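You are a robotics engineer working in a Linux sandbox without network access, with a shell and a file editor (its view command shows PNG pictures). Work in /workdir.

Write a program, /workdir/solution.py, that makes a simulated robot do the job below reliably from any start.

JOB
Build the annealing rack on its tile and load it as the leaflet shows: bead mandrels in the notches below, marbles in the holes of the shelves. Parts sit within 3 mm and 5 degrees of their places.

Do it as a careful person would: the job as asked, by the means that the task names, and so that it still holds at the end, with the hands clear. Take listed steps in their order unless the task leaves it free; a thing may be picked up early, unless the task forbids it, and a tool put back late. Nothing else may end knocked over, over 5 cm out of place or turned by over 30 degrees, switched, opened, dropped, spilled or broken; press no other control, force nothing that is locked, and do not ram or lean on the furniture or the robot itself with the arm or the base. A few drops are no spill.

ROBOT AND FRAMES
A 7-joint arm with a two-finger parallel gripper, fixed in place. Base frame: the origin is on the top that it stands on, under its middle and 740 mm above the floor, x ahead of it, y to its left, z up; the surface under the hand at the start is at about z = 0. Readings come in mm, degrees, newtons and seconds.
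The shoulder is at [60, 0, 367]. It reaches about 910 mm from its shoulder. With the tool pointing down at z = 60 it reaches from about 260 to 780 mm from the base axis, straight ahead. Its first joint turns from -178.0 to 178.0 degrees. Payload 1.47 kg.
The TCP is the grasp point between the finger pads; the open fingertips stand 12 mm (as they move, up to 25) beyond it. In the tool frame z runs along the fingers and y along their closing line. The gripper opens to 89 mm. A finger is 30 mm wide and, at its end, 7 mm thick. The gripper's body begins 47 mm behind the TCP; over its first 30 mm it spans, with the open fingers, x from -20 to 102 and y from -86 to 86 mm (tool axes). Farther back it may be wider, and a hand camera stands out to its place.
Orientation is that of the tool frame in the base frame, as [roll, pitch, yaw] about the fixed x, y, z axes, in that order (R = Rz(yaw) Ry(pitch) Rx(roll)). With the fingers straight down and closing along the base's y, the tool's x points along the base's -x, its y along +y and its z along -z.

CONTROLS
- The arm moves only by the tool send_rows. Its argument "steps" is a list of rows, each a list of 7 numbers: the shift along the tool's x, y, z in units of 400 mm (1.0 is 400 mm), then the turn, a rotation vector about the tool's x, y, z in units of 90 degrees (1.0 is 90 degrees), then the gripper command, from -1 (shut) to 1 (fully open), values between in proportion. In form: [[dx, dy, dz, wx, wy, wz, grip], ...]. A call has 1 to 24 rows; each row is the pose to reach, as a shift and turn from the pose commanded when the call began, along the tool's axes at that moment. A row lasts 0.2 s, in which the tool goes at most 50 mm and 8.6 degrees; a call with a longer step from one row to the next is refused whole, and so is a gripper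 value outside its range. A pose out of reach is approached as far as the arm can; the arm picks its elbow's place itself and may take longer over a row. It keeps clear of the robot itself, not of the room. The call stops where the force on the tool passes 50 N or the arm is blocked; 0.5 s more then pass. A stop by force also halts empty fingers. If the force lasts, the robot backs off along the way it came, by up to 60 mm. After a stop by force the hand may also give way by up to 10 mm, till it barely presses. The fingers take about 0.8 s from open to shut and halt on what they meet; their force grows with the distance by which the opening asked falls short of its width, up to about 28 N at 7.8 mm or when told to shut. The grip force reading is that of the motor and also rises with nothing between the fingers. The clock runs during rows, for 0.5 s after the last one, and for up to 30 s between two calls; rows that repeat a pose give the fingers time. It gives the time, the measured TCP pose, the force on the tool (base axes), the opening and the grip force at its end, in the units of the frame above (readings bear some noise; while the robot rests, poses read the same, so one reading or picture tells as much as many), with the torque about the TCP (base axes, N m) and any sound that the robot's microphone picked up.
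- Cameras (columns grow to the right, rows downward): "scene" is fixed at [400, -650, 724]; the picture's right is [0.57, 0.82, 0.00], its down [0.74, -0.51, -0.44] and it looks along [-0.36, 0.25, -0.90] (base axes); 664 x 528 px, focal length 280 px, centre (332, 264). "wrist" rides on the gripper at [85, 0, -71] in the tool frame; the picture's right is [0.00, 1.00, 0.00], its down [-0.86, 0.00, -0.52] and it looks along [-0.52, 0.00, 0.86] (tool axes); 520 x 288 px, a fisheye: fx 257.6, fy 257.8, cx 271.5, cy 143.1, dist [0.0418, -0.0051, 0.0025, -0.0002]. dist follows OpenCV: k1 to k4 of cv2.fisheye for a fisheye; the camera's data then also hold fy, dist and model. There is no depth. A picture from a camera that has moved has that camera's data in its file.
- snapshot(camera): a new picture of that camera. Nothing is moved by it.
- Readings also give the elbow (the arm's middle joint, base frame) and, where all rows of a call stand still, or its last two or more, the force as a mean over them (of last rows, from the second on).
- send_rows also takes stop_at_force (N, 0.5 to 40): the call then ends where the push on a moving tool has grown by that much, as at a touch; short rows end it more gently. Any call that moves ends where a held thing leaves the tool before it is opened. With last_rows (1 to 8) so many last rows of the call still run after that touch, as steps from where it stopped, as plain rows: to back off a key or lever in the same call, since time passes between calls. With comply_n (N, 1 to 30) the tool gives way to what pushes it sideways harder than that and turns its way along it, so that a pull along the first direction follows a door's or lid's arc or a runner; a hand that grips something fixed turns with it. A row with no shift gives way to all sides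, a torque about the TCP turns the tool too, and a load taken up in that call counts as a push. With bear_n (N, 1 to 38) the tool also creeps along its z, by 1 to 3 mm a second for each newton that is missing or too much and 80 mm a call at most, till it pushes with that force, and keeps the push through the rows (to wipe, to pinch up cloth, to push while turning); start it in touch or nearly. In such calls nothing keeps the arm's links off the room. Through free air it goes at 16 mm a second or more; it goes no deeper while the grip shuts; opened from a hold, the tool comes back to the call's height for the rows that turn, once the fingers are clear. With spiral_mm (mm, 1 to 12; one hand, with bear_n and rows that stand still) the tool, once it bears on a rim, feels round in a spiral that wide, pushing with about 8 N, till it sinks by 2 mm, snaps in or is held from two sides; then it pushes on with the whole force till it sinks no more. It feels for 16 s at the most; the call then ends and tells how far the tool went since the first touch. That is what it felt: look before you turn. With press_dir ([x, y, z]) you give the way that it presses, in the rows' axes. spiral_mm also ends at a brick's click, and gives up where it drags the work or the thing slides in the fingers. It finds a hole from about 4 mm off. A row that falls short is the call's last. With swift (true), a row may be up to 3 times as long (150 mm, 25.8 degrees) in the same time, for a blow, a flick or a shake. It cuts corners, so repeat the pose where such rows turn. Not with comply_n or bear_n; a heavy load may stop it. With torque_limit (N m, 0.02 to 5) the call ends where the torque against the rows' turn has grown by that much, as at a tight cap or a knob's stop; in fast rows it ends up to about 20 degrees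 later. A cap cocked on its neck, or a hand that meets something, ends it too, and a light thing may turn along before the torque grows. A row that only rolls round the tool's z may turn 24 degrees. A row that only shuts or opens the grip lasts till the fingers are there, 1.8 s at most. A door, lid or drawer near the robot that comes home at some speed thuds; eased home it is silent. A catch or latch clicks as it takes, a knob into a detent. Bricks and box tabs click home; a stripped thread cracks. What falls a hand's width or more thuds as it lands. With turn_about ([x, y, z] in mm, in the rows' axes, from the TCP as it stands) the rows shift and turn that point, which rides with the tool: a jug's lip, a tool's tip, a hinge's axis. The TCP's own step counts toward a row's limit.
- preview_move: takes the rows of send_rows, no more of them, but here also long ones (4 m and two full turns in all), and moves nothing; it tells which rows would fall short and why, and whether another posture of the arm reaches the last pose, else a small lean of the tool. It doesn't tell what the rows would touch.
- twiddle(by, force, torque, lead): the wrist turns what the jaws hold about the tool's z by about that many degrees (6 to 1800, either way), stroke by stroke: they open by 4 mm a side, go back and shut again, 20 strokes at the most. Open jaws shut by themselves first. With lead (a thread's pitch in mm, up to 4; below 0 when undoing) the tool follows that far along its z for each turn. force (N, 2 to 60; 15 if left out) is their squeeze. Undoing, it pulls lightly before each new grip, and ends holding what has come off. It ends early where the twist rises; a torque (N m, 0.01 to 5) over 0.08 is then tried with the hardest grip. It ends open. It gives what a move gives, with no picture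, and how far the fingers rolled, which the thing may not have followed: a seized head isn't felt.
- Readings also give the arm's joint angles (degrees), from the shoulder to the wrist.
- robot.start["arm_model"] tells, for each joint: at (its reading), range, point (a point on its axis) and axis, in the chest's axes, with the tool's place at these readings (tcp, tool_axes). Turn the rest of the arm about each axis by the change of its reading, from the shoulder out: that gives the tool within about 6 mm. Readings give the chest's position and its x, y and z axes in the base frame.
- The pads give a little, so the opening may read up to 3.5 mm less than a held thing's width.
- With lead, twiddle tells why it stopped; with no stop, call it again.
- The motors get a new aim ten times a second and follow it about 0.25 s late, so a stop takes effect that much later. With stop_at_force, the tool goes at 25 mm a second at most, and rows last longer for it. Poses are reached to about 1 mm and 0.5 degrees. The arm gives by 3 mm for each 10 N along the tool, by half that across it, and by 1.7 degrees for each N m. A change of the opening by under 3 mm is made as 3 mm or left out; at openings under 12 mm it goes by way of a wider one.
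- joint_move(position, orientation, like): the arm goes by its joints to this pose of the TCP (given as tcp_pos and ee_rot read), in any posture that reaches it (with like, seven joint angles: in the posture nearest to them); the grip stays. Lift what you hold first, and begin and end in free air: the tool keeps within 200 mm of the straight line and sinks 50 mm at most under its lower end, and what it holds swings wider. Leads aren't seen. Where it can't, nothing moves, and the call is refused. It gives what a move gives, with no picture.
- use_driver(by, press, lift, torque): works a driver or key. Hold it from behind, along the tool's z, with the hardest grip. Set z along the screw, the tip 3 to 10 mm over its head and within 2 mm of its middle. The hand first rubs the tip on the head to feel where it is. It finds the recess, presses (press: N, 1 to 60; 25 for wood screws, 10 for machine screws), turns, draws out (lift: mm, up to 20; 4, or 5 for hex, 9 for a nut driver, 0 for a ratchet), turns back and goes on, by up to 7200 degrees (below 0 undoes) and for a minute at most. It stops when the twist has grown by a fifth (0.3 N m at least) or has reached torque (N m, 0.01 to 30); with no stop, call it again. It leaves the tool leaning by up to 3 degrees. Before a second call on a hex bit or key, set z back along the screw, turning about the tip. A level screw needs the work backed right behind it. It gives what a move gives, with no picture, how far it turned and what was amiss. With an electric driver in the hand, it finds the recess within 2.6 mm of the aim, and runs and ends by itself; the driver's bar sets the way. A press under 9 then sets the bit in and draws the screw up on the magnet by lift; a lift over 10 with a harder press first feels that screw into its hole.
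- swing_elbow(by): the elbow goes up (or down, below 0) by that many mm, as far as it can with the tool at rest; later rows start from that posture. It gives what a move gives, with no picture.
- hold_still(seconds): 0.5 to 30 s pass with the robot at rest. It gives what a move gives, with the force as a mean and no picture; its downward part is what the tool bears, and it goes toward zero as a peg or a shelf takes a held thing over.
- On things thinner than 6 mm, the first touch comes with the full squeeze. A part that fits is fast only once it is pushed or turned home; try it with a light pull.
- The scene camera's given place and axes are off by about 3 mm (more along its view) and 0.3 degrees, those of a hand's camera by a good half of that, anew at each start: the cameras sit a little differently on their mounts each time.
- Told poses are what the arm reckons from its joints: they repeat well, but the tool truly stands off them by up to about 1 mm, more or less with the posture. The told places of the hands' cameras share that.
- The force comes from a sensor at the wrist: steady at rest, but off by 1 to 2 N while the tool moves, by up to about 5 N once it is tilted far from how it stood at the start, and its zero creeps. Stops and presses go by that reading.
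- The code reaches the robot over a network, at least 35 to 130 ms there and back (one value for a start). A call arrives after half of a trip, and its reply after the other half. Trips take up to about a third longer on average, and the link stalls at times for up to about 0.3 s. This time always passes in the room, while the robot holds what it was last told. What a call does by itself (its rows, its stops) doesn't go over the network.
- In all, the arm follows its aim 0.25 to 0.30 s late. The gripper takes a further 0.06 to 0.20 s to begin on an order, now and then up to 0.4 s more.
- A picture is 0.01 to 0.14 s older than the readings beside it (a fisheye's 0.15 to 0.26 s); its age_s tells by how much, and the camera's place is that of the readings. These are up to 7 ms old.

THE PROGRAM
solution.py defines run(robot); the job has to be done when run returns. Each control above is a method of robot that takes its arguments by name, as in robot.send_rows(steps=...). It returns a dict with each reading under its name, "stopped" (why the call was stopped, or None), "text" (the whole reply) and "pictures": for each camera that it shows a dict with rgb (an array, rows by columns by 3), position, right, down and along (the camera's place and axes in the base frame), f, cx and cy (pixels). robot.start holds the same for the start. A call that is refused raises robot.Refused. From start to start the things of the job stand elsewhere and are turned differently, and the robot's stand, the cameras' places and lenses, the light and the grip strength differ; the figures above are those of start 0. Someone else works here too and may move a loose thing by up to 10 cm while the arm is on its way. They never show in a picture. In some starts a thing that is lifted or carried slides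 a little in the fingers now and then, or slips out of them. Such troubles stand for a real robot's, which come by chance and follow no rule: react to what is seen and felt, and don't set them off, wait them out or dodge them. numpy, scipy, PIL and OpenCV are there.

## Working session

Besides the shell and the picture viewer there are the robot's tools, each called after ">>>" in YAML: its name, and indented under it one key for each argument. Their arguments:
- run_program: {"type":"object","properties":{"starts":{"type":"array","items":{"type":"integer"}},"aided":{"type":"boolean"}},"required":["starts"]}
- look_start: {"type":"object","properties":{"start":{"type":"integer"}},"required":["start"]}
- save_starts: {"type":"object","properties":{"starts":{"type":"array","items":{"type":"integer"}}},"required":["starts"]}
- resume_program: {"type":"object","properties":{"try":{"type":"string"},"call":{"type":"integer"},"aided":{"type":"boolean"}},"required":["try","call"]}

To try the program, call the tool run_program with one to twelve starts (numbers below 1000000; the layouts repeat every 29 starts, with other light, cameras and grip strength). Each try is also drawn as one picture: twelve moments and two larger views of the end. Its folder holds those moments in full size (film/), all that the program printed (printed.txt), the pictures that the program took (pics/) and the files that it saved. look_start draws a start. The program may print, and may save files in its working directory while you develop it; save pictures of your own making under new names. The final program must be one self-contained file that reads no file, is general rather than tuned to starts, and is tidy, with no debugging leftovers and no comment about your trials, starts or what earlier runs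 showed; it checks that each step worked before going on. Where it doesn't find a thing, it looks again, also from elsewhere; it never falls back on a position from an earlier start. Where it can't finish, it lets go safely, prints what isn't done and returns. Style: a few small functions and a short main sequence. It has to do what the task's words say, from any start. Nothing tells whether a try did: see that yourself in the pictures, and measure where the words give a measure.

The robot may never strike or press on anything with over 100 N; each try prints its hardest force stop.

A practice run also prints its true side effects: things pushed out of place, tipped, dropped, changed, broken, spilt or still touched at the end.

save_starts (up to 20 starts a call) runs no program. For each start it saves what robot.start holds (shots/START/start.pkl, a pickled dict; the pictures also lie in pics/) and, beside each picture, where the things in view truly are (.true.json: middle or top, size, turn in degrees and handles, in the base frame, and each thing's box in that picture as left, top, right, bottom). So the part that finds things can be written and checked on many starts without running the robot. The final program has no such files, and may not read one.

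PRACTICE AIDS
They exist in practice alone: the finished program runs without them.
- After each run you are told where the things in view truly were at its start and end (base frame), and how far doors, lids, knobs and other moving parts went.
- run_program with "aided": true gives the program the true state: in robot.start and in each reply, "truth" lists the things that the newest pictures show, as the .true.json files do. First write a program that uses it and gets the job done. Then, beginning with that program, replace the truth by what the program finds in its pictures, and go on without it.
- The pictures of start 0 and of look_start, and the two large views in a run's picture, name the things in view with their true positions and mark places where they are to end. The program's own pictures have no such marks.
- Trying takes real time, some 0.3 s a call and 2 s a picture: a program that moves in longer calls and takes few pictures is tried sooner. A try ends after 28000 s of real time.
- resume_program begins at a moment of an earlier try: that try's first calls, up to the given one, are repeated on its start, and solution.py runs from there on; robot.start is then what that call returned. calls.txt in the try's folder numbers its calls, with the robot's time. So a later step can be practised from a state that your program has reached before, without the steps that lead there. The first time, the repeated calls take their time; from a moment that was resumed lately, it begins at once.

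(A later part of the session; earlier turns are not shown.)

```bash
cd /workdir && cat src/c_vision.py
```

```text
# ---------------------------------------------------------------- vision

GLARE = (0, 0.03)             # the colour taken for overexposed pixels: that of any pale thing


def camera_pose(picture):
    matrix = pose(picture["position"])
    axes = np.transpose([picture[key] for key in ("right", "down", "along")])
    matrix[:3, :3] = Rotation.from_matrix(axes).as_matrix()
    return matrix


def tones_of(rgb):
    """Log brightness, and log ratios of red and of blue to green."""
    red, green, blue = cv2.split(np.log(cv2.GaussianBlur(rgb.astype(np.float32), (0, 0), 1.0) + 2))
    return np.dstack([green - np.percentile(green, 85), red - green, blue - green])


class View:
    """A picture with its camera's pose and whatever of the hand it shows."""

    def __init__(self, picture, camera, hand=Body(), white=(0, 0, 0)):
        self.picture, self.camera = picture, camera
        self.focal, self.centre = (picture["f"], picture.get("fy", picture["f"])), (picture["cx"], picture["cy"])
        self.smooth = cv2.GaussianBlur(picture["rgb"].astype(np.float32), (0, 0), 0.7)
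        self.tones = tones_of(picture["rgb"]) - np.float32(white)
        self.tones[(self.smooth > (248, 200, 160)).all(-1), 1:] = GLARE
        self.clear = np.zeros(self.smooth.shape[:2], np.uint8)
        self.clear[3:-3, 8:-8] = 1
        self.maps = {}
        self.mask(hand)

    @property
    def eye(self):
        return self.camera[:3, 3]

    def bend(self, angle):
        """How far from the picture's centre a ray at this angle lands, in focal lengths."""
        if self.picture.get("model") == "fisheye":
            return angle * np.polyval([*self.picture["dist"][::-1], 1], angle * angle)
        return np.tan(angle)

    def project(self, points, camera=None):
        camera = self.camera if camera is None else camera
        local = (points - camera[:3, 3]) @ camera[:3, :3]
        radius = np.hypot(local[..., 0], local[..., 1]) + 1e-9
        bent = self.bend(np.minimum(np.arctan2(radius, local[..., 2]), 1.5))
        return local[..., :2] * (bent / radius)[..., None] * self.focal + self.centre

    def mask(self, body):
        """Leaves out the pixels that look at the body."""
        rows, columns = self.clear.shape
        flat = (grid(np.arange(rows), np.arange(columns))[:, ::-1] - self.centre) / self.focal
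        angles = np.linspace(0, 1.5, 100)
        angle = np.interp(np.linalg.norm(flat, axis=1), self.bend(angles), angles)
        rays = self.camera[:3, :3] @ np.vstack([unit(flat).T * np.sin(angle), np.cos(angle)])
        for frame, half, _, _ in body.solids:
            eye, ways = apply(inv(frame), self.eye)[:, None], frame[:3, :3].T @ rays + 1e-9
            ends = (-half[:, None] - eye) / ways, (half[:, None] - eye) / ways
            enter, leave = np.minimum(*ends).max(0), np.maximum(*ends).min(0)
            self.clear[((leave > enter) & (enter > 0)).reshape(rows, columns)] = 0

    def index(self, pixels):
        """Row and column of each pixel; all outside fall on the border."""
        rows, columns = self.clear.shape
        whole = np.rint(pixels).astype(int)
        return whole[..., 1].clip(0, rows - 1), whole[..., 0].clip(0, columns - 1)

    def colour_map(self, kind):
        """How well each pixel has the kind's colour, from 0 to 1."""
        if kind not in self.maps:
            light, red, blue = cv2.split(self.tones)
            margins = [np.minimum(tone - low, high - tone) / soft for tone, (low, high), soft in
                       zip((light, red, blue, red + blue), kind.colour, (0.2, 0.03, 0.03, 0.02))]
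            self.maps[kind] = np.clip(np.min(margins, 0) + 0.5, 0, 1)
        return self.maps[kind]

    def edge_map(self):
        """For eight directions, how surely an edge runs that way near each pixel."""
        if "edges" not in self.maps:
            dy, dx = np.gradient(cv2.GaussianBlur(self.smooth, (0, 0), 0.6), axis=(0, 1))
            total = (dx * dx + dy * dy).sum(-1)
            layers = []
            for angle in np.arange(8) * np.pi / 8:
                across = ((dy * np.cos(angle) - dx * np.sin(angle)) ** 2).sum(-1)
                sure = (across / (total + 1e-3)) ** 3 * across / (across + 25)
                layers.append(cv2.GaussianBlur(cv2.dilate(sure, np.ones((2, 2))), (0, 0), 1.0))
            self.maps["edges"] = np.dstack(layers)
        return self.maps["edges"]

    def sees(self, points, own, others):
        """Which points are in the picture and hidden neither by their own body nor by others."""
        steps = np.array([1.5, 3, 5, 8, 12, 16, 21, 27, 34, 42, 50, 60, 70, 82, 95])
        rays = points[:, None] + unit(self.eye - points)[:, None] * steps[:, None]
        return ((self.clear[self.index(self.project(points))] > 0)
                & (own.distance(rays, 2) > -0.3).all(1)
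                & (others.distance(rays, 2) > np.minimum(steps / 8 - 0.5, 1.2)).all(1))

    def match(self, outline, frame, own, others, reach):
        """Finds the edge near each visible outline point, up to `reach` pixels off.

        Gives the points (in their own frame), the normals in the picture, the
        pixels found and a weight that is near 0 where there is no edge."""
        points, facing = (a[0] for a in contour(outline, apply(inv(frame), self.eye)[None]))
        facing[facing] = self.sees(apply(frame, points[facing]), own.at(frame), others)
        points, tangents = points[facing], outline[facing, 1]
        pixels = self.project(apply(frame, points))
        normals = unit(self.project(apply(frame, points + 0.2 * tangents)) - pixels)[:, ::-1] * (1, -1)
        if not len(points):
            return points, normals, pixels, np.zeros(0)
        offsets = np.arange(-reach - 1, reach + 1.01, 0.5)
        lines = pixels[:, None] + normals[:, None] * offsets[:, None]
        along = normals[:, None, ::-1] * (1, -1)
        strips = [cv2.remap(self.smooth, np.float32(lines + s * along), None, cv2.INTER_CUBIC) for s in (-1, 0, 1)]
        profile = np.mean(strips, 0)
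        slope = np.linalg.norm(profile[:, 2:] - profile[:, :-2], axis=-1)
        left, middle, right = slope[:, :-2], slope[:, 1:-1], slope[:, 2:]
        offsets = offsets[2:-2] + 0.25 * (left - right) / np.minimum(left - 2 * middle + right, -1e-6)
        sure = np.where((middle >= left) & (middle > right), middle ** 2 / (middle ** 2 + 30), 0)
        best = np.argmax(sure * middle ** 0.25 / (1 + (offsets / reach) ** 2), axis=1)
        chosen = np.arange(len(points)), best
        found = pixels + normals * np.clip(offsets[chosen], -reach, reach)[:, None]
        return points, normals, found, sure[chosen]


def adjust(misses, weights, values, slack, scale):
    """Robust least squares on `misses(values)`, each value held near 0 by its slack."""
    for _ in range(4):
        miss = misses(values)
        slopes = np.transpose([(misses(values + 0.01 * step) - miss) / 0.01 for step in np.eye(len(values))])
        weighted = slopes.T * weights / (1 + (miss / scale) ** 2) ** 2 / max(scale, 1.0) ** 2
        values = values - np.linalg.solve(weighted @ slopes + np.diag(slack ** -2.0),
                                          weighted @ miss + values / slack ** 2)
    return values


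def fit(outline, own, guess, views, others, slack, about=None, reaches=(6, 4, 2.5, 1.5)):
    """Moves an outline onto the edges in the views; gives its pose and the share that matched.

    `slack` tells how far it may shift along, and turn about, the axes of the
    frame `about` (its own if left out). With six more figures the cameras may
    move alike on their mount, and stay so."""
    slack, about = np.array(slack, float), guess if about is None else about
    values, cameras = 0 * slack, [view.camera for view in views]

    def placed(values):
        mount = pose(values[6:9], values[9:]) if len(values) > 6 else pose()
        return about @ pose(values[:3], values[3:6]) @ inv(about) @ guess, [camera @ mount for camera in cameras]

    def misses(values):
        frame, moved = placed(values)
        return np.concatenate([((view.project(apply(frame, points), camera) - found) * normals).sum(1)
                               for view, camera, (points, normals, found, _) in zip(views, moved, matches)])

    frame = guess
    for reach in reaches:
        matches = [view.match(outline, frame, own, others, reach) for view in views]
        weights = np.concatenate([match[3] for match in matches])
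        values = adjust(misses, weights, values, slack, reach / 2)
        frame, moved = placed(values)
        for view, camera in zip(views, moved):
            view.camera = camera
    return frame, (weights * np.exp(-misses(values) ** 2 / 1.5)).sum() / (len(weights) + 4)


def colour_share(kind, poses, views):
    """For each pose, how much of the thing's core has its colour in the views."""
    points = spread(poses, kind.core)
    hits, seen = 0, 0.5
    for view in views:
        index = view.index(view.project(points))
        hits = hits + (view.colour_map(kind)[index] * view.clear[index]).sum(1)
        seen = seen + view.clear[index].sum(1)
    return hits / seen


def edge_share(kind, poses, views, samples):
    """For each pose, how much of the thing's outline lies on edges in the views."""
    outline = np.random.default_rng(0).permutation(kind.outline)[:samples]
    turns = poses[:, :3, :3].transpose(0, 2, 1)
    tangents = outline[:, 1] @ turns
    hits, seen = 0, samples / 10
    for view in views:
        points, facing = contour(outline, (turns @ (view.eye - poses[:, :3, 3])[..., None])[..., 0])
        points = points @ turns + poses[:, None, :3, 3]
        pixels = view.project(points)
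        way = view.project(points + tangents) - pixels
        direction = np.rint(np.arctan2(way[..., 1], way[..., 0]) * 8 / np.pi).astype(int) % 8
        index = view.index(pixels)
        facing = facing * view.clear[index]
        hits = hits + (view.edge_map()[(*index, direction)] * facing).sum(1)
        seen = seen + facing.sum(1)
    return hits / seen


def likeness(kind, poses, views, samples=100):
    return edge_share(kind, poses, views, samples) * colour_share(kind, poses, views)


def climb(kind, start, views, free=np.ones(6)):
    """Improves a rough pose by trying ever smaller changes."""
    random = np.random.default_rng(0)
    swing = 400 / max(np.abs(kind.outline[:, 0]).max(), 30)
    for size in (1, 1, 0.6, 0.6, 0.35, 0.2):
        steps = random.normal(size=(100, 6)) * (random.random((100, 6)) < 0.6) * size * free
        steps[0] = 0
        poses = np.tile(start, (len(steps), 1, 1))
        poses[:, :3, :3] = Rotation.from_rotvec(steps[:, 3:] * swing, degrees=True).as_matrix() @ start[:3, :3]
        poses[:, :3, 3] += steps[:, :3] * (3, 3, 5)
        scores = likeness(kind, poses, views)
        start = poses[scores.argmax()]
    return start, scores.max()


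def distinct(poses, scores, count, apart):
    """The best poses that are at least `apart` from each other."""
    chosen = []
    while len(chosen) < count and scores.max(initial=0) > 0:
        chosen.append(poses[scores.argmax()])
        scores = np.where(np.linalg.norm(poses[:, :3, 3] - chosen[-1][:3, 3], axis=1) < apart, 0, scores)
    return chosen


def best_of(kind, poses, views, count, apart):
    """Sifts many poses by colour first and then, ever more closely, by edges."""
    def in_batches(measure, *options):
        return np.concatenate([np.zeros(0)] + [measure(kind, poses[i:i + 1000], views, *options)
                                               for i in range(0, len(poses), 1000)])

    colours = in_batches(colour_share)
    poses = poses[colours > max(0.3, 0.55 * colours.max(initial=0))]
    poses = poses[np.argsort(-in_batches(edge_share, 24))[:3000]]
    return distinct(poses, in_batches(likeness), count, apart)


def candidates(kind, views, ground, walls):
    """Rough poses in which a thing of this kind may lie on the ground, clear of the walls."""
    step, low = 4, np.array([-640, -440])
    heights = np.zeros((320, 220))
    tops = ground.skin(3)
    cells = np.rint((tops[:, :2] - low) / step).astype(int).clip(0, np.array(heights.shape) - 1)
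    np.maximum.at(heights, tuple(cells.T), tops[:, 2])

    def height(places):
        cells = np.rint((places[..., :2] - low) / step).astype(int)
        return heights[cells[..., 0], cells[..., 1]]

    places = grid(np.arange(-500, 501, 5), np.arange(-285, 301, 5), [0.0])
    places = places[walls.distance(places + 20 * Z) > 8]
    columns = places[:, None] + (height(places)[:, None] + np.arange(2, 45, 8))[..., None] * Z
    hits, seen = 0, 0.3
    for view in views:
        index = view.index(view.project(columns))
        busy = cv2.dilate(view.edge_map().max(-1), np.ones((17, 17))) > 0.35
        hits = hits + (cv2.blur(view.colour_map(kind), (5, 5)) * busy * view.clear)[index]
        seen = seen + view.clear[index]
    places = places[(hits / seen).max(1) > 0.45]
    skin, poses = kind.body.skin(8), []
    for posture in kind.postures:
        points = apply(posture, skin)
        points = points[np.argsort(points[:, 2])[:len(points) // 2:1 + len(points) // 60]]
        batch = np.tile(posture, (len(places), 1, 1))
        batch[:, :3, 3] = places + (height(places[:, None] + points) - points[:, 2]).max(1)[:, None] * Z
        poses.append(batch)
    return best_of(kind, np.concatenate(poses), views, 20, 14)


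def kit_in(views):
    """The kit's rough pose in the base frame, by its pattern of colours, and how well that matched."""
    step = 5
    span = np.arange(-1100, 1101, step)
    floor = grid(span, span, [22.0])
    layers = [(MAT, (-0.8, -0.06, 0.16)), (HOLDERS, (-0.3, 0.2, -0.28)), (TILE, (0, 0, 0))]
    layers += [(kind.body.at(home), tone) for kind, tone in
               ((SHELF, (0, 0, 0)), (MARBLE, (0, -0.35, 0)), (MANDREL, (0, -0.2, 0.5))) for home in kind.homes]
    near = np.arange(-400, 401, step)
    pattern = np.tile(np.float32([0, -0.06, 0.11]), (len(near), len(near), 1))
    for body, tone in layers:
        covered = body.distance(grid(near, near, (12, 22, 32))).reshape(len(near), len(near), 3).min(-1) < 1
        pattern[covered] = tone

    def contrast(tones):
        tones = np.float32(tones * (1, 2, 2))
        return np.clip(cv2.GaussianBlur(tones, (0, 0), 1.5) - cv2.GaussianBlur(tones, (0, 0), 10), -0.4, 0.4)

    scene = 0
    for view in views:
        index = view.index(view.project(floor).reshape(len(span), len(span), 2))
        scene = scene + contrast(np.maximum(view.tones[index], (-1.2, -1, -1))) * view.clear[index][..., None]
    scene = np.float32(scene + np.random.default_rng(0).normal(0, 0.02, scene.shape))
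    best, middle = (-1, None), len(near) // 2
    for yaw in np.arange(0, 360, 2.5):
        turned = cv2.warpAffine(contrast(pattern), cv2.getRotationMatrix2D((middle, middle), yaw, 1), pattern.shape[:2])
        _, score, _, (column, row) = cv2.minMaxLoc(cv2.matchTemplate(scene, turned, cv2.TM_CCORR_NORMED))
        if score > best[0]:
            best = score, pose((span[row + middle], span[column + middle], 0), Z * yaw)
    return best[1]


def leaflet_in(views):
    """The pose of the leaflet, which stands behind the mat."""
    places = grid(np.arange(-200, 201, 6), np.arange(104, 260, 4), [6.0])
    poses = np.tile(LEAFLET.postures, (len(places), 1, 1))
    poses[:, :3, 3] = np.repeat(places, len(LEAFLET.postures), 0)
    fits = [fit(LEAFLET.outline, Body(), guess, views, FIXTURES, (8, 3, 4, 0.3, 2, 1))
            for guess in best_of(LEAFLET, poses, views, 6, 8)]
    return max(fits, key=lambda found: found[1], default=(None, 0))
```

```bash
cd /workdir && cat src/d_arm.py src/e_bench.py
```

```text
# ---------------------------------------------------------------- the arm

OPEN = 89
FOREARM = 58                  # how far its axis keeps from things
JOINT_EASE = np.array([1, 1, 0.16, 1, 1, 1, 1])
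TUCKED = (-15, 0, 85)         # joints 2 to 4 when the hand is high over the table
WRISTS = ((0, 50), (0, -30), (70, 40), (-70, 40), (140, -10), (-140, -10))


class Trouble(Exception):
    """A step that did not work."""


class NoWay(Trouble):
    """A pose that the arm cannot get to."""


def reading_pose(reading):
    matrix = pose(reading["tcp_pos"])
    matrix[:3, :3] = Rotation.from_euler("xyz", reading["ee_rot"], degrees=True).as_matrix()
    return matrix


class Kinematics:
    """The arm's joints, from the model that the robot gives (base frame)."""

    def __init__(self, start):
        model = start["arm_model"]
        chest = np.eye(4)
        chest[:3, :3] = np.transpose(start["chest axes"])
        chest[:3, 3] = start["chest position"]
        self.at = np.array(model["at"])
        self.low, self.high = np.transpose(model["range"]) + [[8], [-8]]
        self.low[3], self.high[3] = 27, 172       # the elbow neither stretched nor folded
        self.points = apply(chest, model["point"])
        self.axes = unit(np.array(model["axis"]) @ chest[:3, :3].T)
        self.tool = reading_pose(start)

    def forward(self, joints):
        """The tool's pose, and a point on and the direction of each axis."""
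        chain, points, axes = np.eye(4), [], []
        for point, axis, angle in zip(self.points, self.axes, joints - self.at):
            points.append(apply(chain, point))
            axes.append(chain[:3, :3] @ axis)
            link = turn(axis, angle)
            link[:3, 3] = point - link[:3, :3] @ point
            chain = chain @ link
        return chain @ self.tool, np.array(points), np.array(axes)

    def solve(self, target, joints):
        """The joints nearest to the given ones that reach the target, or None."""
        joints = np.clip(joints, self.low, self.high)
        for _ in range(30):
            tool, points, axes = self.forward(joints)
            miss = np.r_[target[:3, 3] - tool[:3, 3], 4 * turn_of(target @ inv(tool))]
            if np.linalg.norm(miss) < 0.5:
                return joints
            rates = np.vstack([np.cross(axes, tool[:3, 3] - points).T * np.pi / 180, axes.T * 4])
            ease = JOINT_EASE
            for _ in range(2):
                step = ease * (rates.T @ np.linalg.solve(rates * ease @ rates.T + 0.02 * np.eye(6), miss))
                ease = ease * np.where(step > 0, joints < self.high, joints > self.low)
            joints = np.clip(joints + step * min(1, 20 / np.abs(step).max()), self.low, self.high)
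        return None

    def postures(self, target):
        """Elbow-up postures that reach the target, the plainest first."""
        wrist = apply(target, (0, 0, -247)) - self.points[0]
        heading = np.degrees(np.arctan2(wrist[1], wrist[0]))
        side = target[:3, 0] + target[:3, 2] * target[2, 0]
        roll = heading - np.degrees(np.arctan2(side[1], side[0]))
        for twist, bend in WRISTS if np.linalg.norm(wrist) < 735 else ():
            joints = self.solve(target, [heading, 15, 0, 115, twist, bend, (roll - twist + 180) % 360 - 180])
            if joints is not None and abs(joints[2]) < 55 and abs(joints[4] - twist) < 70:
                yield joints


class Arm:
    """The robot, moved and read in the kit's frame."""

    def __init__(self, robot):
        self.robot, self.reading = robot, robot.start
        self.kinematics = Kinematics(robot.start)
        self.aim, self.opening = reading_pose(robot.start), OPEN
        self.kit, self.mount, self.white = pose(), pose(), np.zeros(3)

    @property
    def hand(self):
        return inv(self.kit) @ reading_pose(self.reading)

    @property
    def gap(self):
        return self.reading["finger_gap"]

    @property
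    def force(self):
        return self.reading["force"] @ self.kit[:3, :3]

    def row(self, shift=0 * X, twist=0 * X):
        return [*map(float, shift / 400), *map(float, twist / 90), 2 * float(self.opening) / OPEN - 1]

    def jaws(self, opening):
        self.opening = min(opening, OPEN)
        self.reading = self.robot.send_rows(steps=[self.row()])

    def move(self, target, step=35, **options):
        """Goes straight to the target; tells whether nothing stopped it."""
        change = inv(self.aim) @ self.kit @ target
        shift, twist = change[:3, 3], turn_of(change)
        count = int(np.clip(np.ceil(max(np.linalg.norm(shift) / step, np.linalg.norm(twist) / 6)), 1, 24))
        rows = [self.row(shift * k / count, twist * k / count) for k in range(1, count + 1)]
        self.reading = self.robot.send_rows(steps=rows, **options)
        share = 1.0
        if self.reading["stopped"]:
            share = np.clip(apply(inv(self.aim), self.reading["tcp_pos"]) @ shift / (shift @ shift + 1e-6), 0, 1)
        self.aim = self.aim @ pose(shift * share, twist * share)
        if "the measured one" in self.reading["text"]:
            self.aim = reading_pose(self.reading)
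        return not self.reading["stopped"]

    def posture(self, hands, world):
        """The joints at the last of these poses, if one posture passes through all, else None."""
        for joints in self.kinematics.postures(self.kit @ hands[0]):
            for hand in hands:
                before, joints = joints, self.kinematics.solve(self.kit @ hand, joints)
                if joints is None or np.abs(joints - before).max() > 70:
                    break
                if world.distance(self.forearm(joints), 99).min() < FOREARM:
                    break
            else:
                return joints
        return None

    def forearm(self, joints):
        points = apply(inv(self.kit), self.kinematics.forward(joints)[1])
        return np.linspace(points[3], points[5], 8)

    def hands_between(self, first, last):
        postures = np.linspace(first, last, 6 + int(np.abs(last - first).max() / 4))
        return postures, inv(self.kit) @ np.array([self.kinematics.forward(joints)[0] for joints in postures])

    def clear_way(self, first, last, load, world):
        """Whether hand, load and forearm keep well off the world from one posture to another."""
        postures, hands = self.hands_between(first, last)
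        points = spread(hands, sum(hand_body(self.gap), load).skin(16))
        return (points[..., 2].min() > 95 and world.distance(points).min() > 22
                and world.distance([self.forearm(joints) for joints in postures], 99).min() > FOREARM)

    def route(self, target, onward, load, world, tucked):
        """A pose over the hand, one over the target, and postures that lead clear from one to the other."""
        for lift in (0, 20, 40, 65, 90, 120, 160, 220):
            level = min(self.hand[2, 3], target[2, 3]) + lift
            start, end = (raised(hand, max(0, level - hand[2, 3])) for hand in (self.hand, target))
            way = [self.kinematics.solve(self.kit @ start, self.reading["joint angles"]),
                   self.posture([*onward, target, end], world)]
            if way[0] is None or way[1] is None:
                continue
            if tucked:
                way[1:1] = [np.r_[joints[0], TUCKED, joints[4:]] for joints in way]
            if all(self.clear_way(*leg, load, world) for leg in zip(way, way[1:])):
                return start, end, way
        raise NoWay("there is no clear way")

    def swing(self, first, last):
        """Goes by the joints from one posture to another, in pieces if that is a wide arc."""
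        postures, hands = self.hands_between(first, last)
        places = hands[:, :3, 3]
        strays = np.linalg.norm(places - np.linspace(places[0], places[-1], len(places)), axis=1)
        if strays.max() > 150 or places[:, 2].min() < places[[0, -1], 2].min() - 35:
            self.swing(first, (first + last) / 2)
            self.swing((first + last) / 2, last)
            return
        aim = self.kit @ hands[-1]
        angles = Rotation.from_matrix(aim[:3, :3]).as_euler("xyz", degrees=True)
        try:
            self.reading = self.robot.joint_move(
                position=aim[:3, 3].tolist(), orientation=angles.tolist(), like=last.tolist())
        except self.robot.Refused as refusal:
            raise NoWay(str(refusal)) from refusal
        self.aim = reading_pose(self.reading) if self.reading["stopped"] else aim
        if self.reading["stopped"]:
            raise Trouble("stopped on the way")

    def travel(self, target, world, load=Body(), onward=(), tucked=False):
        """Goes up, across and down to the target, in a posture that leads on to the `onward` poses."""
        try:
            start, end, way = self.route(target, onward, load, world, tucked)
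            if start[2, 3] > self.hand[2, 3] + 1 and not self.move(start):
                raise Trouble("stopped on the way up")
            for leg in zip(way, way[1:]):
                self.swing(*leg)
            if end[2, 3] > target[2, 3] + 1 and not self.move(target, 15, stop_at_force=8):
                raise Trouble("stopped on the way down")
        except NoWay:
            if tucked:
                raise
            self.travel(target, world, load, onward, tucked=True)

    def shoot(self, camera="wrist"):
        """A picture at rest, with the hand's pose in the base frame and its opening."""
        self.reading = self.robot.hold_still(seconds=0.5)
        picture = self.robot.snapshot(camera=camera)["pictures"][camera]
        return picture, reading_pose(self.reading), self.gap

    def view(self, shot):
        picture, hand, gap = shot
        camera = inv(self.kit) @ camera_pose(picture) @ self.mount
        return View(picture, camera, sum(hand_body(gap), Body()).at(inv(self.kit) @ hand), self.white)


# ---------------------------------------------------------------- what is where

SURE = 0.55                   # the score at which a thing needs no further search
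LIKELY = 0.38                 # the least score of a thing that a search finds
SEEN = 0.3                    # the same for a look at a place where it is expected
TOURS = (                     # the camera's place and heading for each picture
    [((x, -160, 300), -90) for x in (190, 0, -190)] + [((x, 80, 300), 90) for x in (-190, 0, 190)],
    [((x, y, 290), 0) for x, y in ((330, -170), (330, 20), (60, 30), (60, -170))]
    + [((x, y, 290), 180) for x, y in ((-60, -170), (-60, 30), (-330, 20), (-330, -170))])


@dataclass(eq=False)
class Part:
    kind: Kind
    pose: np.ndarray          # None while it is lost

    @property
    def body(self):
        return Body() if self.pose is None else self.kind.body.at(self.pose)

    @property
    def placed(self):
        return any(self.sits_at(goal) for goal in self.kind.goals)

    def sits_at(self, place):
        if self.pose is None or (np.abs(self.pose - place)[:3, 3] > (2.5, 2.5, 4)).any():
            return False
        return self.turned_as(place, 4.5)

    def turned_as(self, frame, tolerance):
        turns = inv(tidied(self.kind, self.pose)) @ frame @ self.kind.symmetries
        return np.trace(turns[:, :3, :3], axis1=1, axis2=2).max() > 1 + 2 * np.cos(np.radians(tolerance))


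def tidied(kind, frame):
    """The same pose, with a round thing's meaningless roll set to a plain value."""
    axis = frame[:3, 2] * np.sign(frame[2, 2] + 1e-9)
    if kind is MARBLE:
        return pose(frame[:3, 3])
    if kind.symmetries is not ROUND:
        return frame
    heading = np.degrees(np.arctan2(axis[1], axis[0])) if axis[2] < 0.97 else 0
    return swung(pose(frame[:3, 3], Z * heading), Z, axis)


def settled(kind, frame, ground):
    """The pose, levelled and set on what bears it, if it is nearly so and there is room for that."""
    rise = frame[2, :3]
    axis = np.abs(rise).argmax()
    level = swung(frame, frame[:3, axis], Z * np.sign(rise[axis]))
    if abs(rise[axis]) < np.cos(np.radians(8)):
        return frame
    for place in kind.homes + kind.goals:
        if Part(kind, frame).sits_at(place):
            return raised(level, place[2, 3] - level[2, 3])
    skin = apply(level, kind.body.skin(4))
    gap = ground.distance(skin[skin[:, 2] < skin[:, 2].min() + 1]).min()
    return raised(level, -gap) if abs(gap) < 6 and ground.distance(skin - gap * Z).min() > -2 else frame


def colour_seen(kind, frame, views, others):
    """The share of the thing's visible core that has its colour, and how many points are visible."""
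    core = apply(frame, kind.core)
    colours = np.concatenate([view.colour_map(kind)[view.index(view.project(core))][view.sees(core, Body(), others)]
                              for view in views])
    return colours.sum() / (len(colours) + 0.5), len(colours)


def locate(kind, guess, views, others, slack=(4, 4, 4, 8, 8, 8), about=None, shifts=(0 * X,)):
    """The thing's pose near the guess, tried with each shift, and a score of how surely it is there."""
    about = pose(guess[:3, 3]) if about is None else about
    fits = [fit(kind.outline, kind.body, pose(shift) @ guess, views, others, slack, about) for shift in shifts]
    scored = [(frame, share * colour_seen(kind, frame, views, others)[0]) for frame, share in fits]
    return max(scored, key=lambda found: found[1] - 0.004 * np.linalg.norm((found[0] - guess)[:3, 3]))


def overlaps(kind, frame, body):
    return body.distance(apply(frame, np.vstack([0 * X, kind.core, kind.body.skin(8)]))).min() < -4


class Bench:
    """What the robot knows of the things on the table."""

    def __init__(self, arm):
        self.arm = arm
        self.parts = [Part(kind, home) for kind in PARTS for home in kind.homes]
        self.walls = union(LEAFLET.body.at(pose((x, 150, 6), X * 60)) for x in (-200, 200))
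        self.failed = []          # poses of the hand in which a grip went wrong

    def world(self, *without):
        return FIXTURES + self.walls + union(part.body for part in self.parts if part not in without)

    def tour(self, stations):
        """Takes a picture from each station that the arm can get to."""
        shots = []
        for place, heading in stations:
            hand = hand_pose(place, heading, 25) @ pose((-85, 0, 71))
            if self.arm.posture([hand], self.world()) is not None:
                with contextlib.suppress(NoWay):
                    self.arm.travel(hand, self.world())
                    shots.append(self.arm.shoot())
        return shots

    def views(self, shots):
        views = [self.arm.view(shot) for shot in shots]
        for view in views:
            view.mask(self.walls)
        return views

    def get_bearings(self):
        """Finds the kit, the camera's true seat, the leaflet and then the parts."""
        arm, prior = self.arm, self.walls
        arm.move(raised(arm.hand, max(0, 400 - arm.hand[2, 3])))
        shots = [arm.shoot("scene"), arm.shoot()]
        for stations in TOURS:
            arm.kit = arm.kit @ kit_in([arm.view(shot) for shot in shots])
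            self.walls = prior + ROBOT_STAND.at(inv(arm.kit))
            shots = shots[2:] + self.tour(stations)
            if self.calibrate(shots):
                break
        else:
            raise Trouble("the kit was not found")
        leaflet, share = leaflet_in([arm.view(shot) for shot in shots])
        self.walls = (LEAFLET.body.at(leaflet) if share > 0.5 else prior) + ROBOT_STAND.at(inv(arm.kit))
        self.take_stock(self.views(shots))

    def calibrate(self, shots):
        """Sets the kit's pose, the camera's seat and the tile's colour; tells whether the kit fits."""
        arm = self.arm
        arm.kit = arm.kit @ kit_in([arm.view(shot) for shot in shots])
        views = [arm.view(shot) for shot in shots]
        told, parts = views[0].camera, union(part.body for part in self.parts)
        frame, share = fit(KIT_OUTLINE, FIXTURES, pose(), views, parts, (5, 5, 0.05, 0.02, 0.02, 1, 2, 2, 4, 0.3, 0.3, 0.3),
                           reaches=(9, 7, 6, 4, 2.5, 1.5, 1.5))
        if share < 0.55:
            return False
        arm.kit, arm.mount = arm.kit @ frame, inv(told) @ views[0].camera
        tile = apply(frame, grid(np.linspace(-70, 70, 8), (-20, 0, 20), [TILE_TOP]))
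        samples = np.vstack([np.dstack([view.smooth, view.tones])[view.index(view.project(tile))]
                             [view.sees(tile, Body(), Body())] for view in views])
        arm.white = np.median(samples[samples[:, 0] <= max(np.percentile(samples[:, 0], 25), 240), 3:], 0)
        return True

    def survey(self, doubted=None):
        """Looks the table over, closely at a doubted part, and from other sides if a part is not found."""
        close = [] if doubted is None else [((*doubted.pose[:2, 3], 250), heading) for heading in (-150, -30, 90)]
        shots = self.tour(close)
        for stations in TOURS:
            shots += self.tour(stations)
            self.take_stock(self.views(shots), doubted)
            if all(part.pose is not None for part in self.parts):
                break

    def built_in(self, part):
        """Whether the part is in its place under a shelf, which hides it and keeps it there."""
        shelves = union(other.body for other in self.parts if other.kind is SHELF and other.placed)
        return part.placed and part.pose[2, 3] < 70 and shelves.distance(part.pose[:3, 3] + 40 * Z) < 30

    def take_stock(self, views, doubted=None):
        """Checks each part where it was last seen, and searches for those that are not surely there."""
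        hints = {kind: kind.homes + kind.goals for kind in PARTS}
        for part in self.parts:
            if part.pose is not None and not self.built_in(part):
                hints[part.kind].append(part.pose)
                frame, score = locate(part.kind, part.pose, views, self.world(part))
                sure = part is not doubted and score > (SEEN if part.placed else SURE)
                part.pose = settled(part.kind, tidied(part.kind, frame), self.world(part)) if sure else None
        for kind in PARTS:
            lost = [part for part in self.parts if part.kind is kind and part.pose is None]
            for frame in self.search(kind, views, hints[kind]) if lost else []:
                if lost and not overlaps(kind, frame, union(part.body for part in self.parts)):
                    lost.pop().pose = frame

    def search(self, kind, views, hints):
        """All poses in which a thing of this kind shows, the surest first."""
        others = self.world()
        ground = FIXTURES + union(part.body for part in self.parts if part.placed)
        guesses = [tidied(kind, climb(kind, rough, views)[0]) for rough in candidates(kind, views, ground, self.walls)]
        if kind is REST:
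            guesses += [guess @ turn(X, 180) for guess in guesses]
        found = []
        for guess in guesses + hints:
            fitted, score = locate(kind, guess, views, others)
            frame = settled(kind, tidied(kind, fitted), others)
            score -= 0.03 * abs(frame[2, 3] - fitted[2, 3])
            if score > LIKELY and FIXTURES.distance(frame[:3, 3]) > 3:
                found.append((score, frame))
        return [frame for _, frame in sorted(found, key=lambda pair: -pair[0])]
```

```bash
cd /workdir && cat src/f_plan.py src/g_job.py src/z_dev.py
```

```text
# ---------------------------------------------------------------- planning

HOVER = 55                    # from here the hand looks at a part before taking it
STROKE = 22                   # how far a part is pushed when there is no room to grip it
SNUG = 6                      # the least by which the jaws open wider than a part


@dataclass(eq=False)
class Move:
    """How a part gets from one pose to another."""
    part: Part
    grip: Grip
    source: np.ndarray
    target: np.ndarray
    cost: float
    held: np.ndarray = None   # the part's pose in the hand, once it is lifted


def backed(hand, distance):
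    """The hand drawn back as nearly upward as it can go between its fingers."""
    across = hand[:3, 1]
    return pose(unit(Z - across * across[2]) * distance) @ hand


def clearances(hand, gap, others):
    """How far the fingers, and the rest of the hand, keep from other things on their way in."""
    hands = np.array([backed(hand, distance) for distance in (0, 12, 30)])
    return [others.distance(spread(hands, points), far).min() for points, far in zip(hand_skin(gap), (10, 20))]


def hover_over(hand, others):
    """The nearest pose over the hand's in which the jaws have room to be open."""
    hovers = [backed(hand, HOVER + more) for more in (0, 20, 45, 75)]
    return next((hover for hover in hovers if min(clearances(hover, OPEN, others)) > 8), hovers[-1])


def crowding(hand, width, others):
    fingers, rest = clearances(hand, min(width + SNUG, OPEN), others)
    if fingers < 0.6 or rest < 4:
        return np.inf
    return 7 / (fingers + 0.5) - 0.6 + 30 / rest - 1.5


def opening_for(hand, width, others):
    """The widest fair opening for which the fingers have room."""
    narrow = clearances(hand, min(width + SNUG, OPEN), others)[0]
    for margin in (18, 14, 10):
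        fingers, rest = clearances(hand, min(width + margin, OPEN), others)
        if fingers > min(narrow - 0.7, margin / 3) and rest > 4:
            return width + margin
    return width + SNUG


def awkwardness(arm, hands):
    """The cost of leaning the hand, of tipping its jaws and of winding the wrist."""
    lean = np.degrees(np.arccos(np.clip(-hands[:, 2, 2], -1, 1)))
    outward = unit((hands[:, :3, 3] - inv(arm.kit)[:3, 3]) * (1, 1, 0))
    winding = 1 - (unit(hands[:, :3, 0] * (1, 1, 0)) * outward).sum(1)
    return np.where(lean > 66, np.inf, (lean / 18) ** 2 + 8 * hands[:, 2, 1] ** 2 + 0.3 * winding ** 2)


def strain(joints):
    """The cost of twisting the upper arm and the forearm."""
    return (joints[2] / 30) ** 2 + (joints[4] / 60) ** 2


def best_stance(bench, frames, grip, others, limit):
    """Of these poses of a part, the one that the hand holds most easily, and its cost if under the limit."""
    hands, best = frames @ grip.hand, None
    costs = awkwardness(bench.arm, hands)
    for failed in bench.failed:
        costs += 4 * (np.abs((hands - failed) * (40, 40, 40, 1)).max((1, 2)) < 8)
    for i in np.argsort(costs):
        if costs[i] > limit - 0.2:
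            break
        cost = costs[i] + crowding(hands[i], grip.width, others)
        joints = bench.arm.posture([backed(hands[i], d) for d in (0, 60, 130)], others) if cost < limit else None
        if joints is not None and (cost := cost + strain(joints)) < limit:
            best, limit = frames[i], cost
    return best, limit


def in_the_way(kind, frame, body):
    """Whether the body lies over a part in this pose."""
    return body.distance(spread(np.array([raised(frame, h) for h in (8, 20, 40)]), kind.body.skin(6))).min() < -0.5


def plan(bench, part, targets, steepest, ignored=None):
    """The easiest move of the part to one of the targets, or None."""
    kind, others = part.kind, bench.world(part, ignored)
    loose = union(other.body for other in bench.parts if other not in (part, ignored) and not other.placed)
    targets = [target for target in targets if not in_the_way(kind, target, loose)]
    if not targets or in_the_way(kind, part.pose, union(other.body for other in bench.parts if other not in (part, ignored))):
        return None
    sources = part.pose @ np.array(kind.symmetries)
    targets = np.array([target @ symmetry for target in targets for symmetry in kind.symmetries])
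    best, limit = None, 40
    for grip in sorted(kind.grips, key=lambda grip: grip.cost):
        usable = targets[(targets @ grip.hand)[:, 2, 2] < -np.cos(np.radians(steepest))]
        least = grip.cost + awkwardness(bench.arm, usable @ grip.hand).min(initial=np.inf)
        source, taking = best_stance(bench, sources, grip, others, limit - least) if least < limit else (None, 0)
        if source is not None:
            target, putting = best_stance(bench, usable, grip, others, limit - grip.cost - taking)
            if target is not None:
                limit = grip.cost + taking + putting
                best = Move(part, grip, source, target, limit)
    return best


def free_places(bench, part, stands):
    """A few roomy places on the mat or beside it, well within reach, for setting the part down."""
    skin, base = part.kind.body.skin(8), inv(bench.arm.kit)[:3, 3]
    frames = np.array([pose((x, y, MAT_TOP * (abs(x) < 310) - apply(stand, skin)[:, 2].min())) @ stand
                       for x, y in grid(np.arange(-440, 441, 20), np.arange(-170, 71, 20)) for stand in stands])
    points = spread(frames, skin)
    others = TILE + HOLDERS + bench.walls + union(other.body for other in bench.parts)
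    rim = np.abs(box((-310, 310), (-220, 100), (-99, 999)).distance(points, 99)).min(1)
    room = np.minimum(others.distance(points).min(1), rim * 0.7)
    ease = 1 - np.abs(np.linalg.norm(frames[:, :3, 3] - base, axis=1) - 450) / 400
    return distinct(frames, np.where(room > 10, room * ease, 0), 5, 60)


def set_aside(bench, part, ignored=None):
    """A move that sets the part down on a free place, as handily turned as can be."""
    for stands in part.kind.stands:
        move = plan(bench, part, free_places(bench, part, stands), 66, ignored)
        if move:
            return move
    return None


def pushers(part, way):
    """Poses of the shut fingers just behind the part, for a push along `way`, as grips of no width."""
    floor, heading = apply(part.pose, part.kind.body.skin(6))[:, 2].min(), np.degrees(np.arctan2(way[1], way[0]))
    for side, quarter, lean in itertools.product((0, 22, -22), range(4), (0, 35, -35)):
        spot = (part.pose[:3, 3] + np.cross(Z, way) * side) * (1, 1, 0) + Z * (floor + 4)
        hand = grip(pose(spot, Z * (heading + 90 * quarter)), 0, lean, corner_depth(lean, 0)).hand
        hands = np.array([pose(-way * back) @ hand for back in range(0, 130, 2)])
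        touching = part.body.distance(spread(hands, hand_skin(0)[0])).min(1) < 3
        if touching.any() and not touching[-1]:
            yield Grip(inv(part.pose) @ hands[np.flatnonzero(touching)[-1] + 1], 0, abs(side) / 10)


def plan_push(bench, part):
    """A short push after which the part can be gripped, or None."""
    kind, others, moves = part.kind, bench.world(part), []
    for way in np.array(spins(Z, 30))[:, :3, 0]:
        target = pose(way * STROKE) @ part.pose
        if others.distance(apply(target, kind.body.skin(6))).min() < -1.5:
            continue
        pushes = [Move(part, pusher, part.pose, target,
                       pusher.cost + sum(best_stance(bench, frame[None], pusher, others, 30)[1]
                                         for frame in (part.pose, target))) for pusher in pushers(part, way)]
        move = min(pushes, key=lambda move: move.cost, default=None)
        if move and move.cost < 30:
            gripping = min(grip.cost + best_stance(bench, target @ kind.symmetries, grip, others, 20)[1]
                           for grip in kind.grips)
            moves += [(move.cost + gripping, move)] if gripping < 20 else []
    return min(moves, key=lambda pair: pair[0], default=(0, None))[1]


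def next_move(bench, kind, goal):
    """The move that fills the goal, else one that makes this possible."""
    loose = [part for part in bench.parts if part.pose is not None and not part.placed]
    spares = [part for part in loose if part.kind is kind]
    if not spares:
        raise Trouble(f"no {kind.name} is in sight")
    moves = [move for part in spares if (move := plan(bench, part, [goal], 32))]
    if moves:
        return min(moves, key=lambda move: move.cost)
    for part in spares:
        nearness = {other: min(other.body.distance([part.pose[:3, 3], goal[:3, 3]], 150)) for other in loose}
        for other in sorted(loose, key=nearness.get)[:5]:
            if other is not part and plan(bench, part, [goal], 32, other) and (move := set_aside(bench, other)):
                return move
        if move := set_aside(bench, part):
            return move
    for part, other in itertools.product(spares, loose):
        if other is not part and other.body.distance(part.pose[:3, 3], 150) < 110:
            if set_aside(bench, part, other) and (move := set_aside(bench, other)):
                return move
    for part in spares:
        if move := plan_push(bench, part):
            return move
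    raise Trouble(f"no {kind.name} can be taken")


# ---------------------------------------------------------------- the job

AROUND = np.array([0 * X, 2.5 * X, -2.5 * X, 2.5 * Y, -2.5 * Y])
SLIDES = np.arange(0, 16, 1.5)
MOST_MOVES, MOST_SETBACKS = 70, 16


def take(bench, move):
    """Looks at the part from close by, grips it and lifts it."""
    arm, part, grip = bench.arm, move.part, move.grip
    others, hand = bench.world(part), move.source @ grip.hand
    arm.travel(hover_over(hand, others), bench.world(), onward=[hand])
    frame, score = locate(part.kind, move.source, bench.views([arm.shoot()]), others, (4, 4, 1, 3, 3, 6), None, AROUND)
    if score < SEEN:
        raise Trouble(f"the {part.kind.name} is not where it was")
    move.source = part.pose = settled(part.kind, frame, others)
    hand = move.source @ grip.hand
    arm.jaws(opening_for(hand, grip.width, others))
    if arm.move(backed(hand, 40), 10, stop_at_force=6):
        arm.move(hand, 3, stop_at_force=5)
    offset = (inv(arm.hand) @ hand)[:3, 3]
    if np.linalg.norm(offset) > 2.5:
        raise Trouble(f"the fingers met something at the {part.kind.name}")
    arm.jaws(0)
    check_hold(arm, move)
    move.held = pose(offset * (1, 0, 1)) @ inv(grip.hand)
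    arm.move(raised(hand, 25), 8, stop_at_force=20)
    check_hold(arm, move)


def check_hold(arm, move):
    if not -5 < arm.gap - move.grip.width < 3:
        raise Trouble(f"the {move.part.kind.name} is not well in the fingers")


def in_hand(kind, hand, held, views, others):
    """The pose of a held part, which may have slid down, and the share of its outline that shows there."""
    fits = [fit(kind.outline, kind.body, raised(hand @ held, -slide), views, others,
                (0.2, 0.2, 0.7, 0.5, 1.5, 0.5), hand @ pose(Z * 15), (4, 2.5, 1.5)) for slide in SLIDES]
    return max(fits, key=lambda found: found[1] - 0.008 * np.linalg.norm((found[0] - hand @ held)[:3, 3]))


def sight(bench, move):
    """Measures the part in the hand and the tile in one picture; gives the hand's pose for the target."""
    arm, kind = bench.arm, move.part.kind
    views = bench.views([arm.shoot()])
    check_hold(arm, move)
    frame, _ = in_hand(kind, arm.hand, move.held, views, bench.world(move.part))
    move.held = inv(arm.hand) @ frame
    parts = union(part.body for part in bench.parts if part is not move.part) + kind.body.at(frame)
    tile, share = fit(TILE_OUTLINE, TILE, pose(), views, parts, (1, 1, 0.7, 0.05, 0.05, 0.3), reaches=(4, 2.5, 1.5))
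    on_rack = TILE.distance(move.target[:3, 3], 99) < 80 and share > 0.6
    return (tile if on_rack else pose()) @ move.target @ inv(move.held)


def lower(arm, hand, start):
    """Lowers the hand till its load bears, giving way to pushes from the side; tells how high it stayed."""
    arm.move(raised(hand, start), 4, stop_at_force=4)
    weight = arm.force
    arm.move(raised(hand, -4), 1.5, stop_at_force=3)
    for _ in range(20):
        push, height = arm.force - weight, arm.hand[2, 3] - hand[2, 3]
        if push[2] > (4 if height < 2 else 9) or height < -7 or arm.gap < 3:
            break
        arm.move(pose((*np.clip(push[:2] * 0.4, -0.8, 0.8), -1.2)) @ inv(arm.kit) @ arm.aim)
    return arm.hand[2, 3] - hand[2, 3]


def put(bench, move):
    """Carries the part over its target, lines it up by sight, lowers it home and lets go."""
    arm, part, kind = bench.arm, move.part, move.part.kind
    others, above, hand = bench.world(part), kind.sink + 18, move.target @ inv(move.held)
    arm.travel(raised(hand, above), others, kind.body.at(move.held), [hand])
    for aside in AROUND * 0.7:
        hand = pose(aside) @ sight(bench, move)
        height = lower(arm, hand, kind.sink + 5)
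        check_hold(arm, move)
        if height < 3.5:
            break
        arm.move(raised(hand, above), 8)
    else:
        raise Trouble(f"the {kind.name} does not go in")
    part.pose = move.target
    let_go(bench, move)
    frame, score = locate(kind, move.target, bench.views([arm.shoot()]), others, (3, 3, 1, 3, 3, 3), None, AROUND)
    if score < SEEN:
        raise Trouble(f"the {kind.name} did not stay where it was put")
    part.pose = settled(kind, frame, others)


def let_go(bench, move):
    """Opens as far as there is room, draws back and opens fully."""
    arm, hand, others = bench.arm, inv(bench.arm.kit) @ bench.arm.aim, bench.world(move.part)
    if arm.opening == 0 and move.grip.width:
        arm.jaws(opening_for(hand, max(arm.gap, move.grip.width), others))
    move.held = None
    arm.move(hover_over(hand, others), 10, stop_at_force=15)
    arm.jaws(OPEN)


def push(bench, move):
    """Slides the part a little way with the shut fingers, and looks where it went."""
    arm, hand = bench.arm, move.source @ move.grip.hand
    arm.travel(hover_over(hand, bench.world()), bench.world(), onward=[hand])
    arm.jaws(0)
    if arm.move(hand, 4, stop_at_force=4):
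        arm.move(move.target @ move.grip.hand, 1, stop_at_force=4)
    bench.failed.append(hand)
    let_go(bench, move)
    bench.survey(move.part)


def take_back(bench, move):
    """Sets a part that is still in the fingers down where it came from, or else where it is."""
    arm, kind, hand = bench.arm, move.part.kind, move.source @ inv(move.held)
    if np.linalg.norm((arm.hand - hand)[:2, 3]) > 10:
        arm.move(raised(arm.hand, 25), 8, stop_at_force=15)
        try:
            arm.travel(raised(hand, 35), bench.world(move.part), kind.body.at(move.held), [hand])
        except Trouble:
            hand = raised(arm.hand, -apply(arm.hand @ move.held, kind.body.skin(8))[:, 2].min())
    lower(arm, hand, 25)


def carry_out(bench, move):
    """Makes the move; if it goes wrong, the hand ends empty and clear."""
    try:
        for step in (take, put) if move.grip.width else (push,):
            step(bench, move)
    except Trouble:
        bench.failed += [frame @ move.grip.hand for frame in (move.source, move.target)]
        if move.held is not None and bench.arm.gap > 3:
            take_back(bench, move)
        let_go(bench, move)
        raise


def open_goals(bench):
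    """The places in the rack that are still empty, in the leaflet's order."""
    return [(kind, goal) for kind in PARTS for goal in kind.goals
            if not any(part.kind is kind and part.sits_at(goal) for part in bench.parts)]


def build(bench):
    """Fills the rack; looks it all over after each setback, before the shelves go on and at the end."""
    setbacks, move, stale = 0, None, False
    for _ in range(MOST_MOVES):
        try:
            if stale or len(open_goals(bench)) in (0, len(SHELF.goals + MARBLE.goals)):
                doubted, move = move and move.part, None
                bench.survey(doubted)
            if not open_goals(bench) or setbacks >= MOST_SETBACKS:
                return
            move = next_move(bench, *open_goals(bench)[0])
            carry_out(bench, move)
            move, stale = None, False
        except Trouble as trouble:
            print("Setback:", trouble)
            setbacks, stale = setbacks + (1 if move else 4), True


def run(robot):
    bench = Bench(Arm(robot))
    try:
        bench.get_bearings()
    except Trouble as trouble:
        print("Nothing is built:", trouble)
        return
    build(bench)
    missing = [kind.name for kind, _ in open_goals(bench)]
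    print("Not in place: " + ", ".join(missing) if missing else "The rack is built and loaded.")


# ---- dev hooks
import pickle, time as _time
_LOG = open("log.txt", "w"); _SHOTS = []; _T0 = _time.process_time()
def L(*a): print(*a, file=_LOG, flush=True)
def _f(v, n=1): return "(" + ",".join(f"{x:.{n}f}" for x in v) + ")"
def _p(T): return _f(T[:3, 3]) + _f(turn_of(T))
def _h(T): return _f(T[:3, 3]) + "hd%.0f ln%.0f" % (np.degrees(np.arctan2(T[1, 0], T[0, 0])), np.degrees(np.arcsin(T[2, 0])))
def _wrap(owner, name, after):
    old = owner[name] if isinstance(owner, dict) else getattr(owner, name)
    def new(*a, **k):
        try: r = old(*a, **k)
        except Trouble as e:
            L("  !!", name, e); raise
        after(r, *a, **k); return r
    if isinstance(owner, dict): owner[name] = new
    else: setattr(owner, name, new)
def _mv(r, arm, target, *a, **k):
    E = arm.hand[:3, 3] - target[:3, 3]
    L("    t%.0f move" % arm.reading["t"], _h(target), "err", _f(E), _f(turn_of(arm.hand @ inv(target))), "F", _f(inv(arm.kit)[:3, :3] @ arm.reading["force"]), "gap", arm.gap, (arm.reading["stopped"] or "").replace("stopped in row ", "STOP").replace(": the force on the tool changed by as much as was asked; the commanded pose now lies on the row's line, as far along as the tool got", ""), {x: y for x, y in k.items() if x != "stop_at_force"} or "")
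_wrap(Arm, "move", _mv)
_wrap(Arm, "travel", lambda r, arm, t, *a, **k: L("    t%.0f travel" % arm.reading["t"], _h(t), "via z%.0f" % (inv(arm.kit) @ arm.aim)[2, 3], np.round(arm.reading["joint angles"]).astype(int).tolist()))
_wrap(Arm, "jaws", lambda r, arm, o: L("    jaws %.0f" % o, arm.gap, arm.reading["finger_force"], "F", _f(inv(arm.kit)[:3, :3] @ arm.reading["force"])))
def _sh(r, arm, *a):
    _SHOTS.append(dict(shot=r, kit=arm.kit, mount=arm.mount, white=arm.white, fits=[], t=arm.reading["t"])); L("    shot", len(_SHOTS) - 1)
_wrap(Arm, "shoot", _sh)
def _loc(r, kind, guess, views, *a, **k):
    if len(views) == 1:
        L("    locate", kind.name, _f(r[0][:3, 3]), "d", _f((r[0] - guess)[:3, 3]), _f(turn_of(r[0] @ inv(guess))), "score %.2f" % r[1], "shot", len(_SHOTS) - 1); _SHOTS[-1]["fits"].append((kind.name, r[0], guess))
_wrap(globals(), "locate", _loc)
def _inh(r, kind, hand, held, views, others):
    guess = hand @ held
    L("    locate-held", kind.name, _f(r[0][:3, 3]), "d", _f((r[0] - guess)[:3, 3]), _f(turn_of(r[0] @ inv(guess))), "score %.2f" % r[1], "shot", len(_SHOTS) - 1)
    _SHOTS[-1]["fits"].append((kind.name, r[0], guess)); _SHOTS[-1]["held"] = (kind.name, hand, held, others.solids)
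_wrap(globals(), "in_hand", _inh)
def _fit(r, outline, own, guess, views, *a, **k):
    if outline is TILE_OUTLINE or outline is KIT_OUTLINE:
        L("    tile", _p(r[0]), "%.2f" % r[1]); _SHOTS[-1]["fits"].append(("tile", r[0], guess))
_wrap(globals(), "fit", _fit)
def _nm(m, *a): L("MOVE", m.part.kind.name, _f(m.source[:3, 3], 0), "->", _f(m.target[:3, 3], 0), "w", m.grip.width, "cost %.1f" % m.cost, _h(m.source @ m.grip.hand), _h(m.target @ m.grip.hand), "cpu %.0f" % (_time.process_time() - _T0))
_wrap(globals(), "next_move", _nm)
_wrap(Bench, "take_stock", lambda r, b, v, *a: L("STOCK", *[p.kind.name[:2] + ("?" if p.pose is None else "*" if p.placed else _f(p.pose[:3, 3], 0) + ("t%.0f" % angle_between(p.pose[:3, 2], Z) if p.kind in (REST, POST) else "")) for p in b.parts]))
_wrap(globals(), "lower", lambda r, arm, *a: L("    lowered %.1f" % r, "F", _f(arm.force)))
for _n in ("take", "put", "next_move"): _wrap(globals(), _n, lambda *a, **k: None)

class _Count:
    def __init__(self, robot, n=0): self._r, self.n, self.start, self.Refused = robot, n, robot.start, robot.Refused
    def __getattr__(self, name):
        def call(**k):
            self.n += 1; r = getattr(self._r, name)(**k); self.last = r
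            if "spiral_mm" in k or "bear_n" in k or "comply_n" in k: L("      text:", r["text"][:400].replace("\n", " | "))
            return r
        return call
def _save(bench):
    arm = bench.arm
    state = dict(arm={k: v for k, v in vars(arm).items() if k not in ("robot", "reading", "kinematics")}, kin=vars(arm.kinematics),
                 bench={k: v for k, v in vars(bench).items() if k not in ("arm", "parts", "walls")}, walls=bench.walls.solids,
                 parts=[{k: v for k, v in vars(p).items() if k != "kind"} for p in bench.parts], n=arm.robot.n,
                 reading={k: v for k, v in arm.reading.items() if k != "pictures"})
    pickle.dump(state, open("ck_%d.pkl" % arm.robot.n, "wb")); L("CK", arm.robot.n)
def _load(robot, path):
    state = pickle.load(open(path, "rb"))
    arm = Arm.__new__(Arm); vars(arm).update(state["arm"]); arm.robot, arm.reading = robot, state["reading"]; robot.n = state["n"]
    arm.kinematics = Kinematics.__new__(Kinematics); vars(arm.kinematics).update(state["kin"])
    bench = Bench(arm); vars(bench).update(state["bench"]); bench.walls = Body(state["walls"])
    for p, q in zip(bench.parts, state["parts"]): vars(p).update(q)
    return bench
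_next = next_move
def next_move(bench, *a):
    _save(bench); return _next(bench, *a)
def _truth(arm, *names):
    r = arm.robot.snapshot(camera="scene")
    for t in r.get("truth", []):
        if any(n in t["name"] for n in names): L("      truth", t["name"], _f(apply(inv(arm.kit), t["centre"])), t["yaw"], t["tilt"])
_run = run
def run(robot):
    robot = _Count(robot)
    try:
        if robot.start["t"] > 0.5:
            bench = _load(robot, open("/workdir/resume.txt").read().strip())
            (globals().get("experiment") or build)(bench)
        elif "experiment" in globals():
            bench = Bench(Arm(robot)); bench.get_bearings(); experiment(bench)
        else:
            _run(robot)
    finally:
        L("END cpu %.0f" % (_time.process_time() - _T0)); pickle.dump(_SHOTS, open("shots.pkl", "wb"))
```

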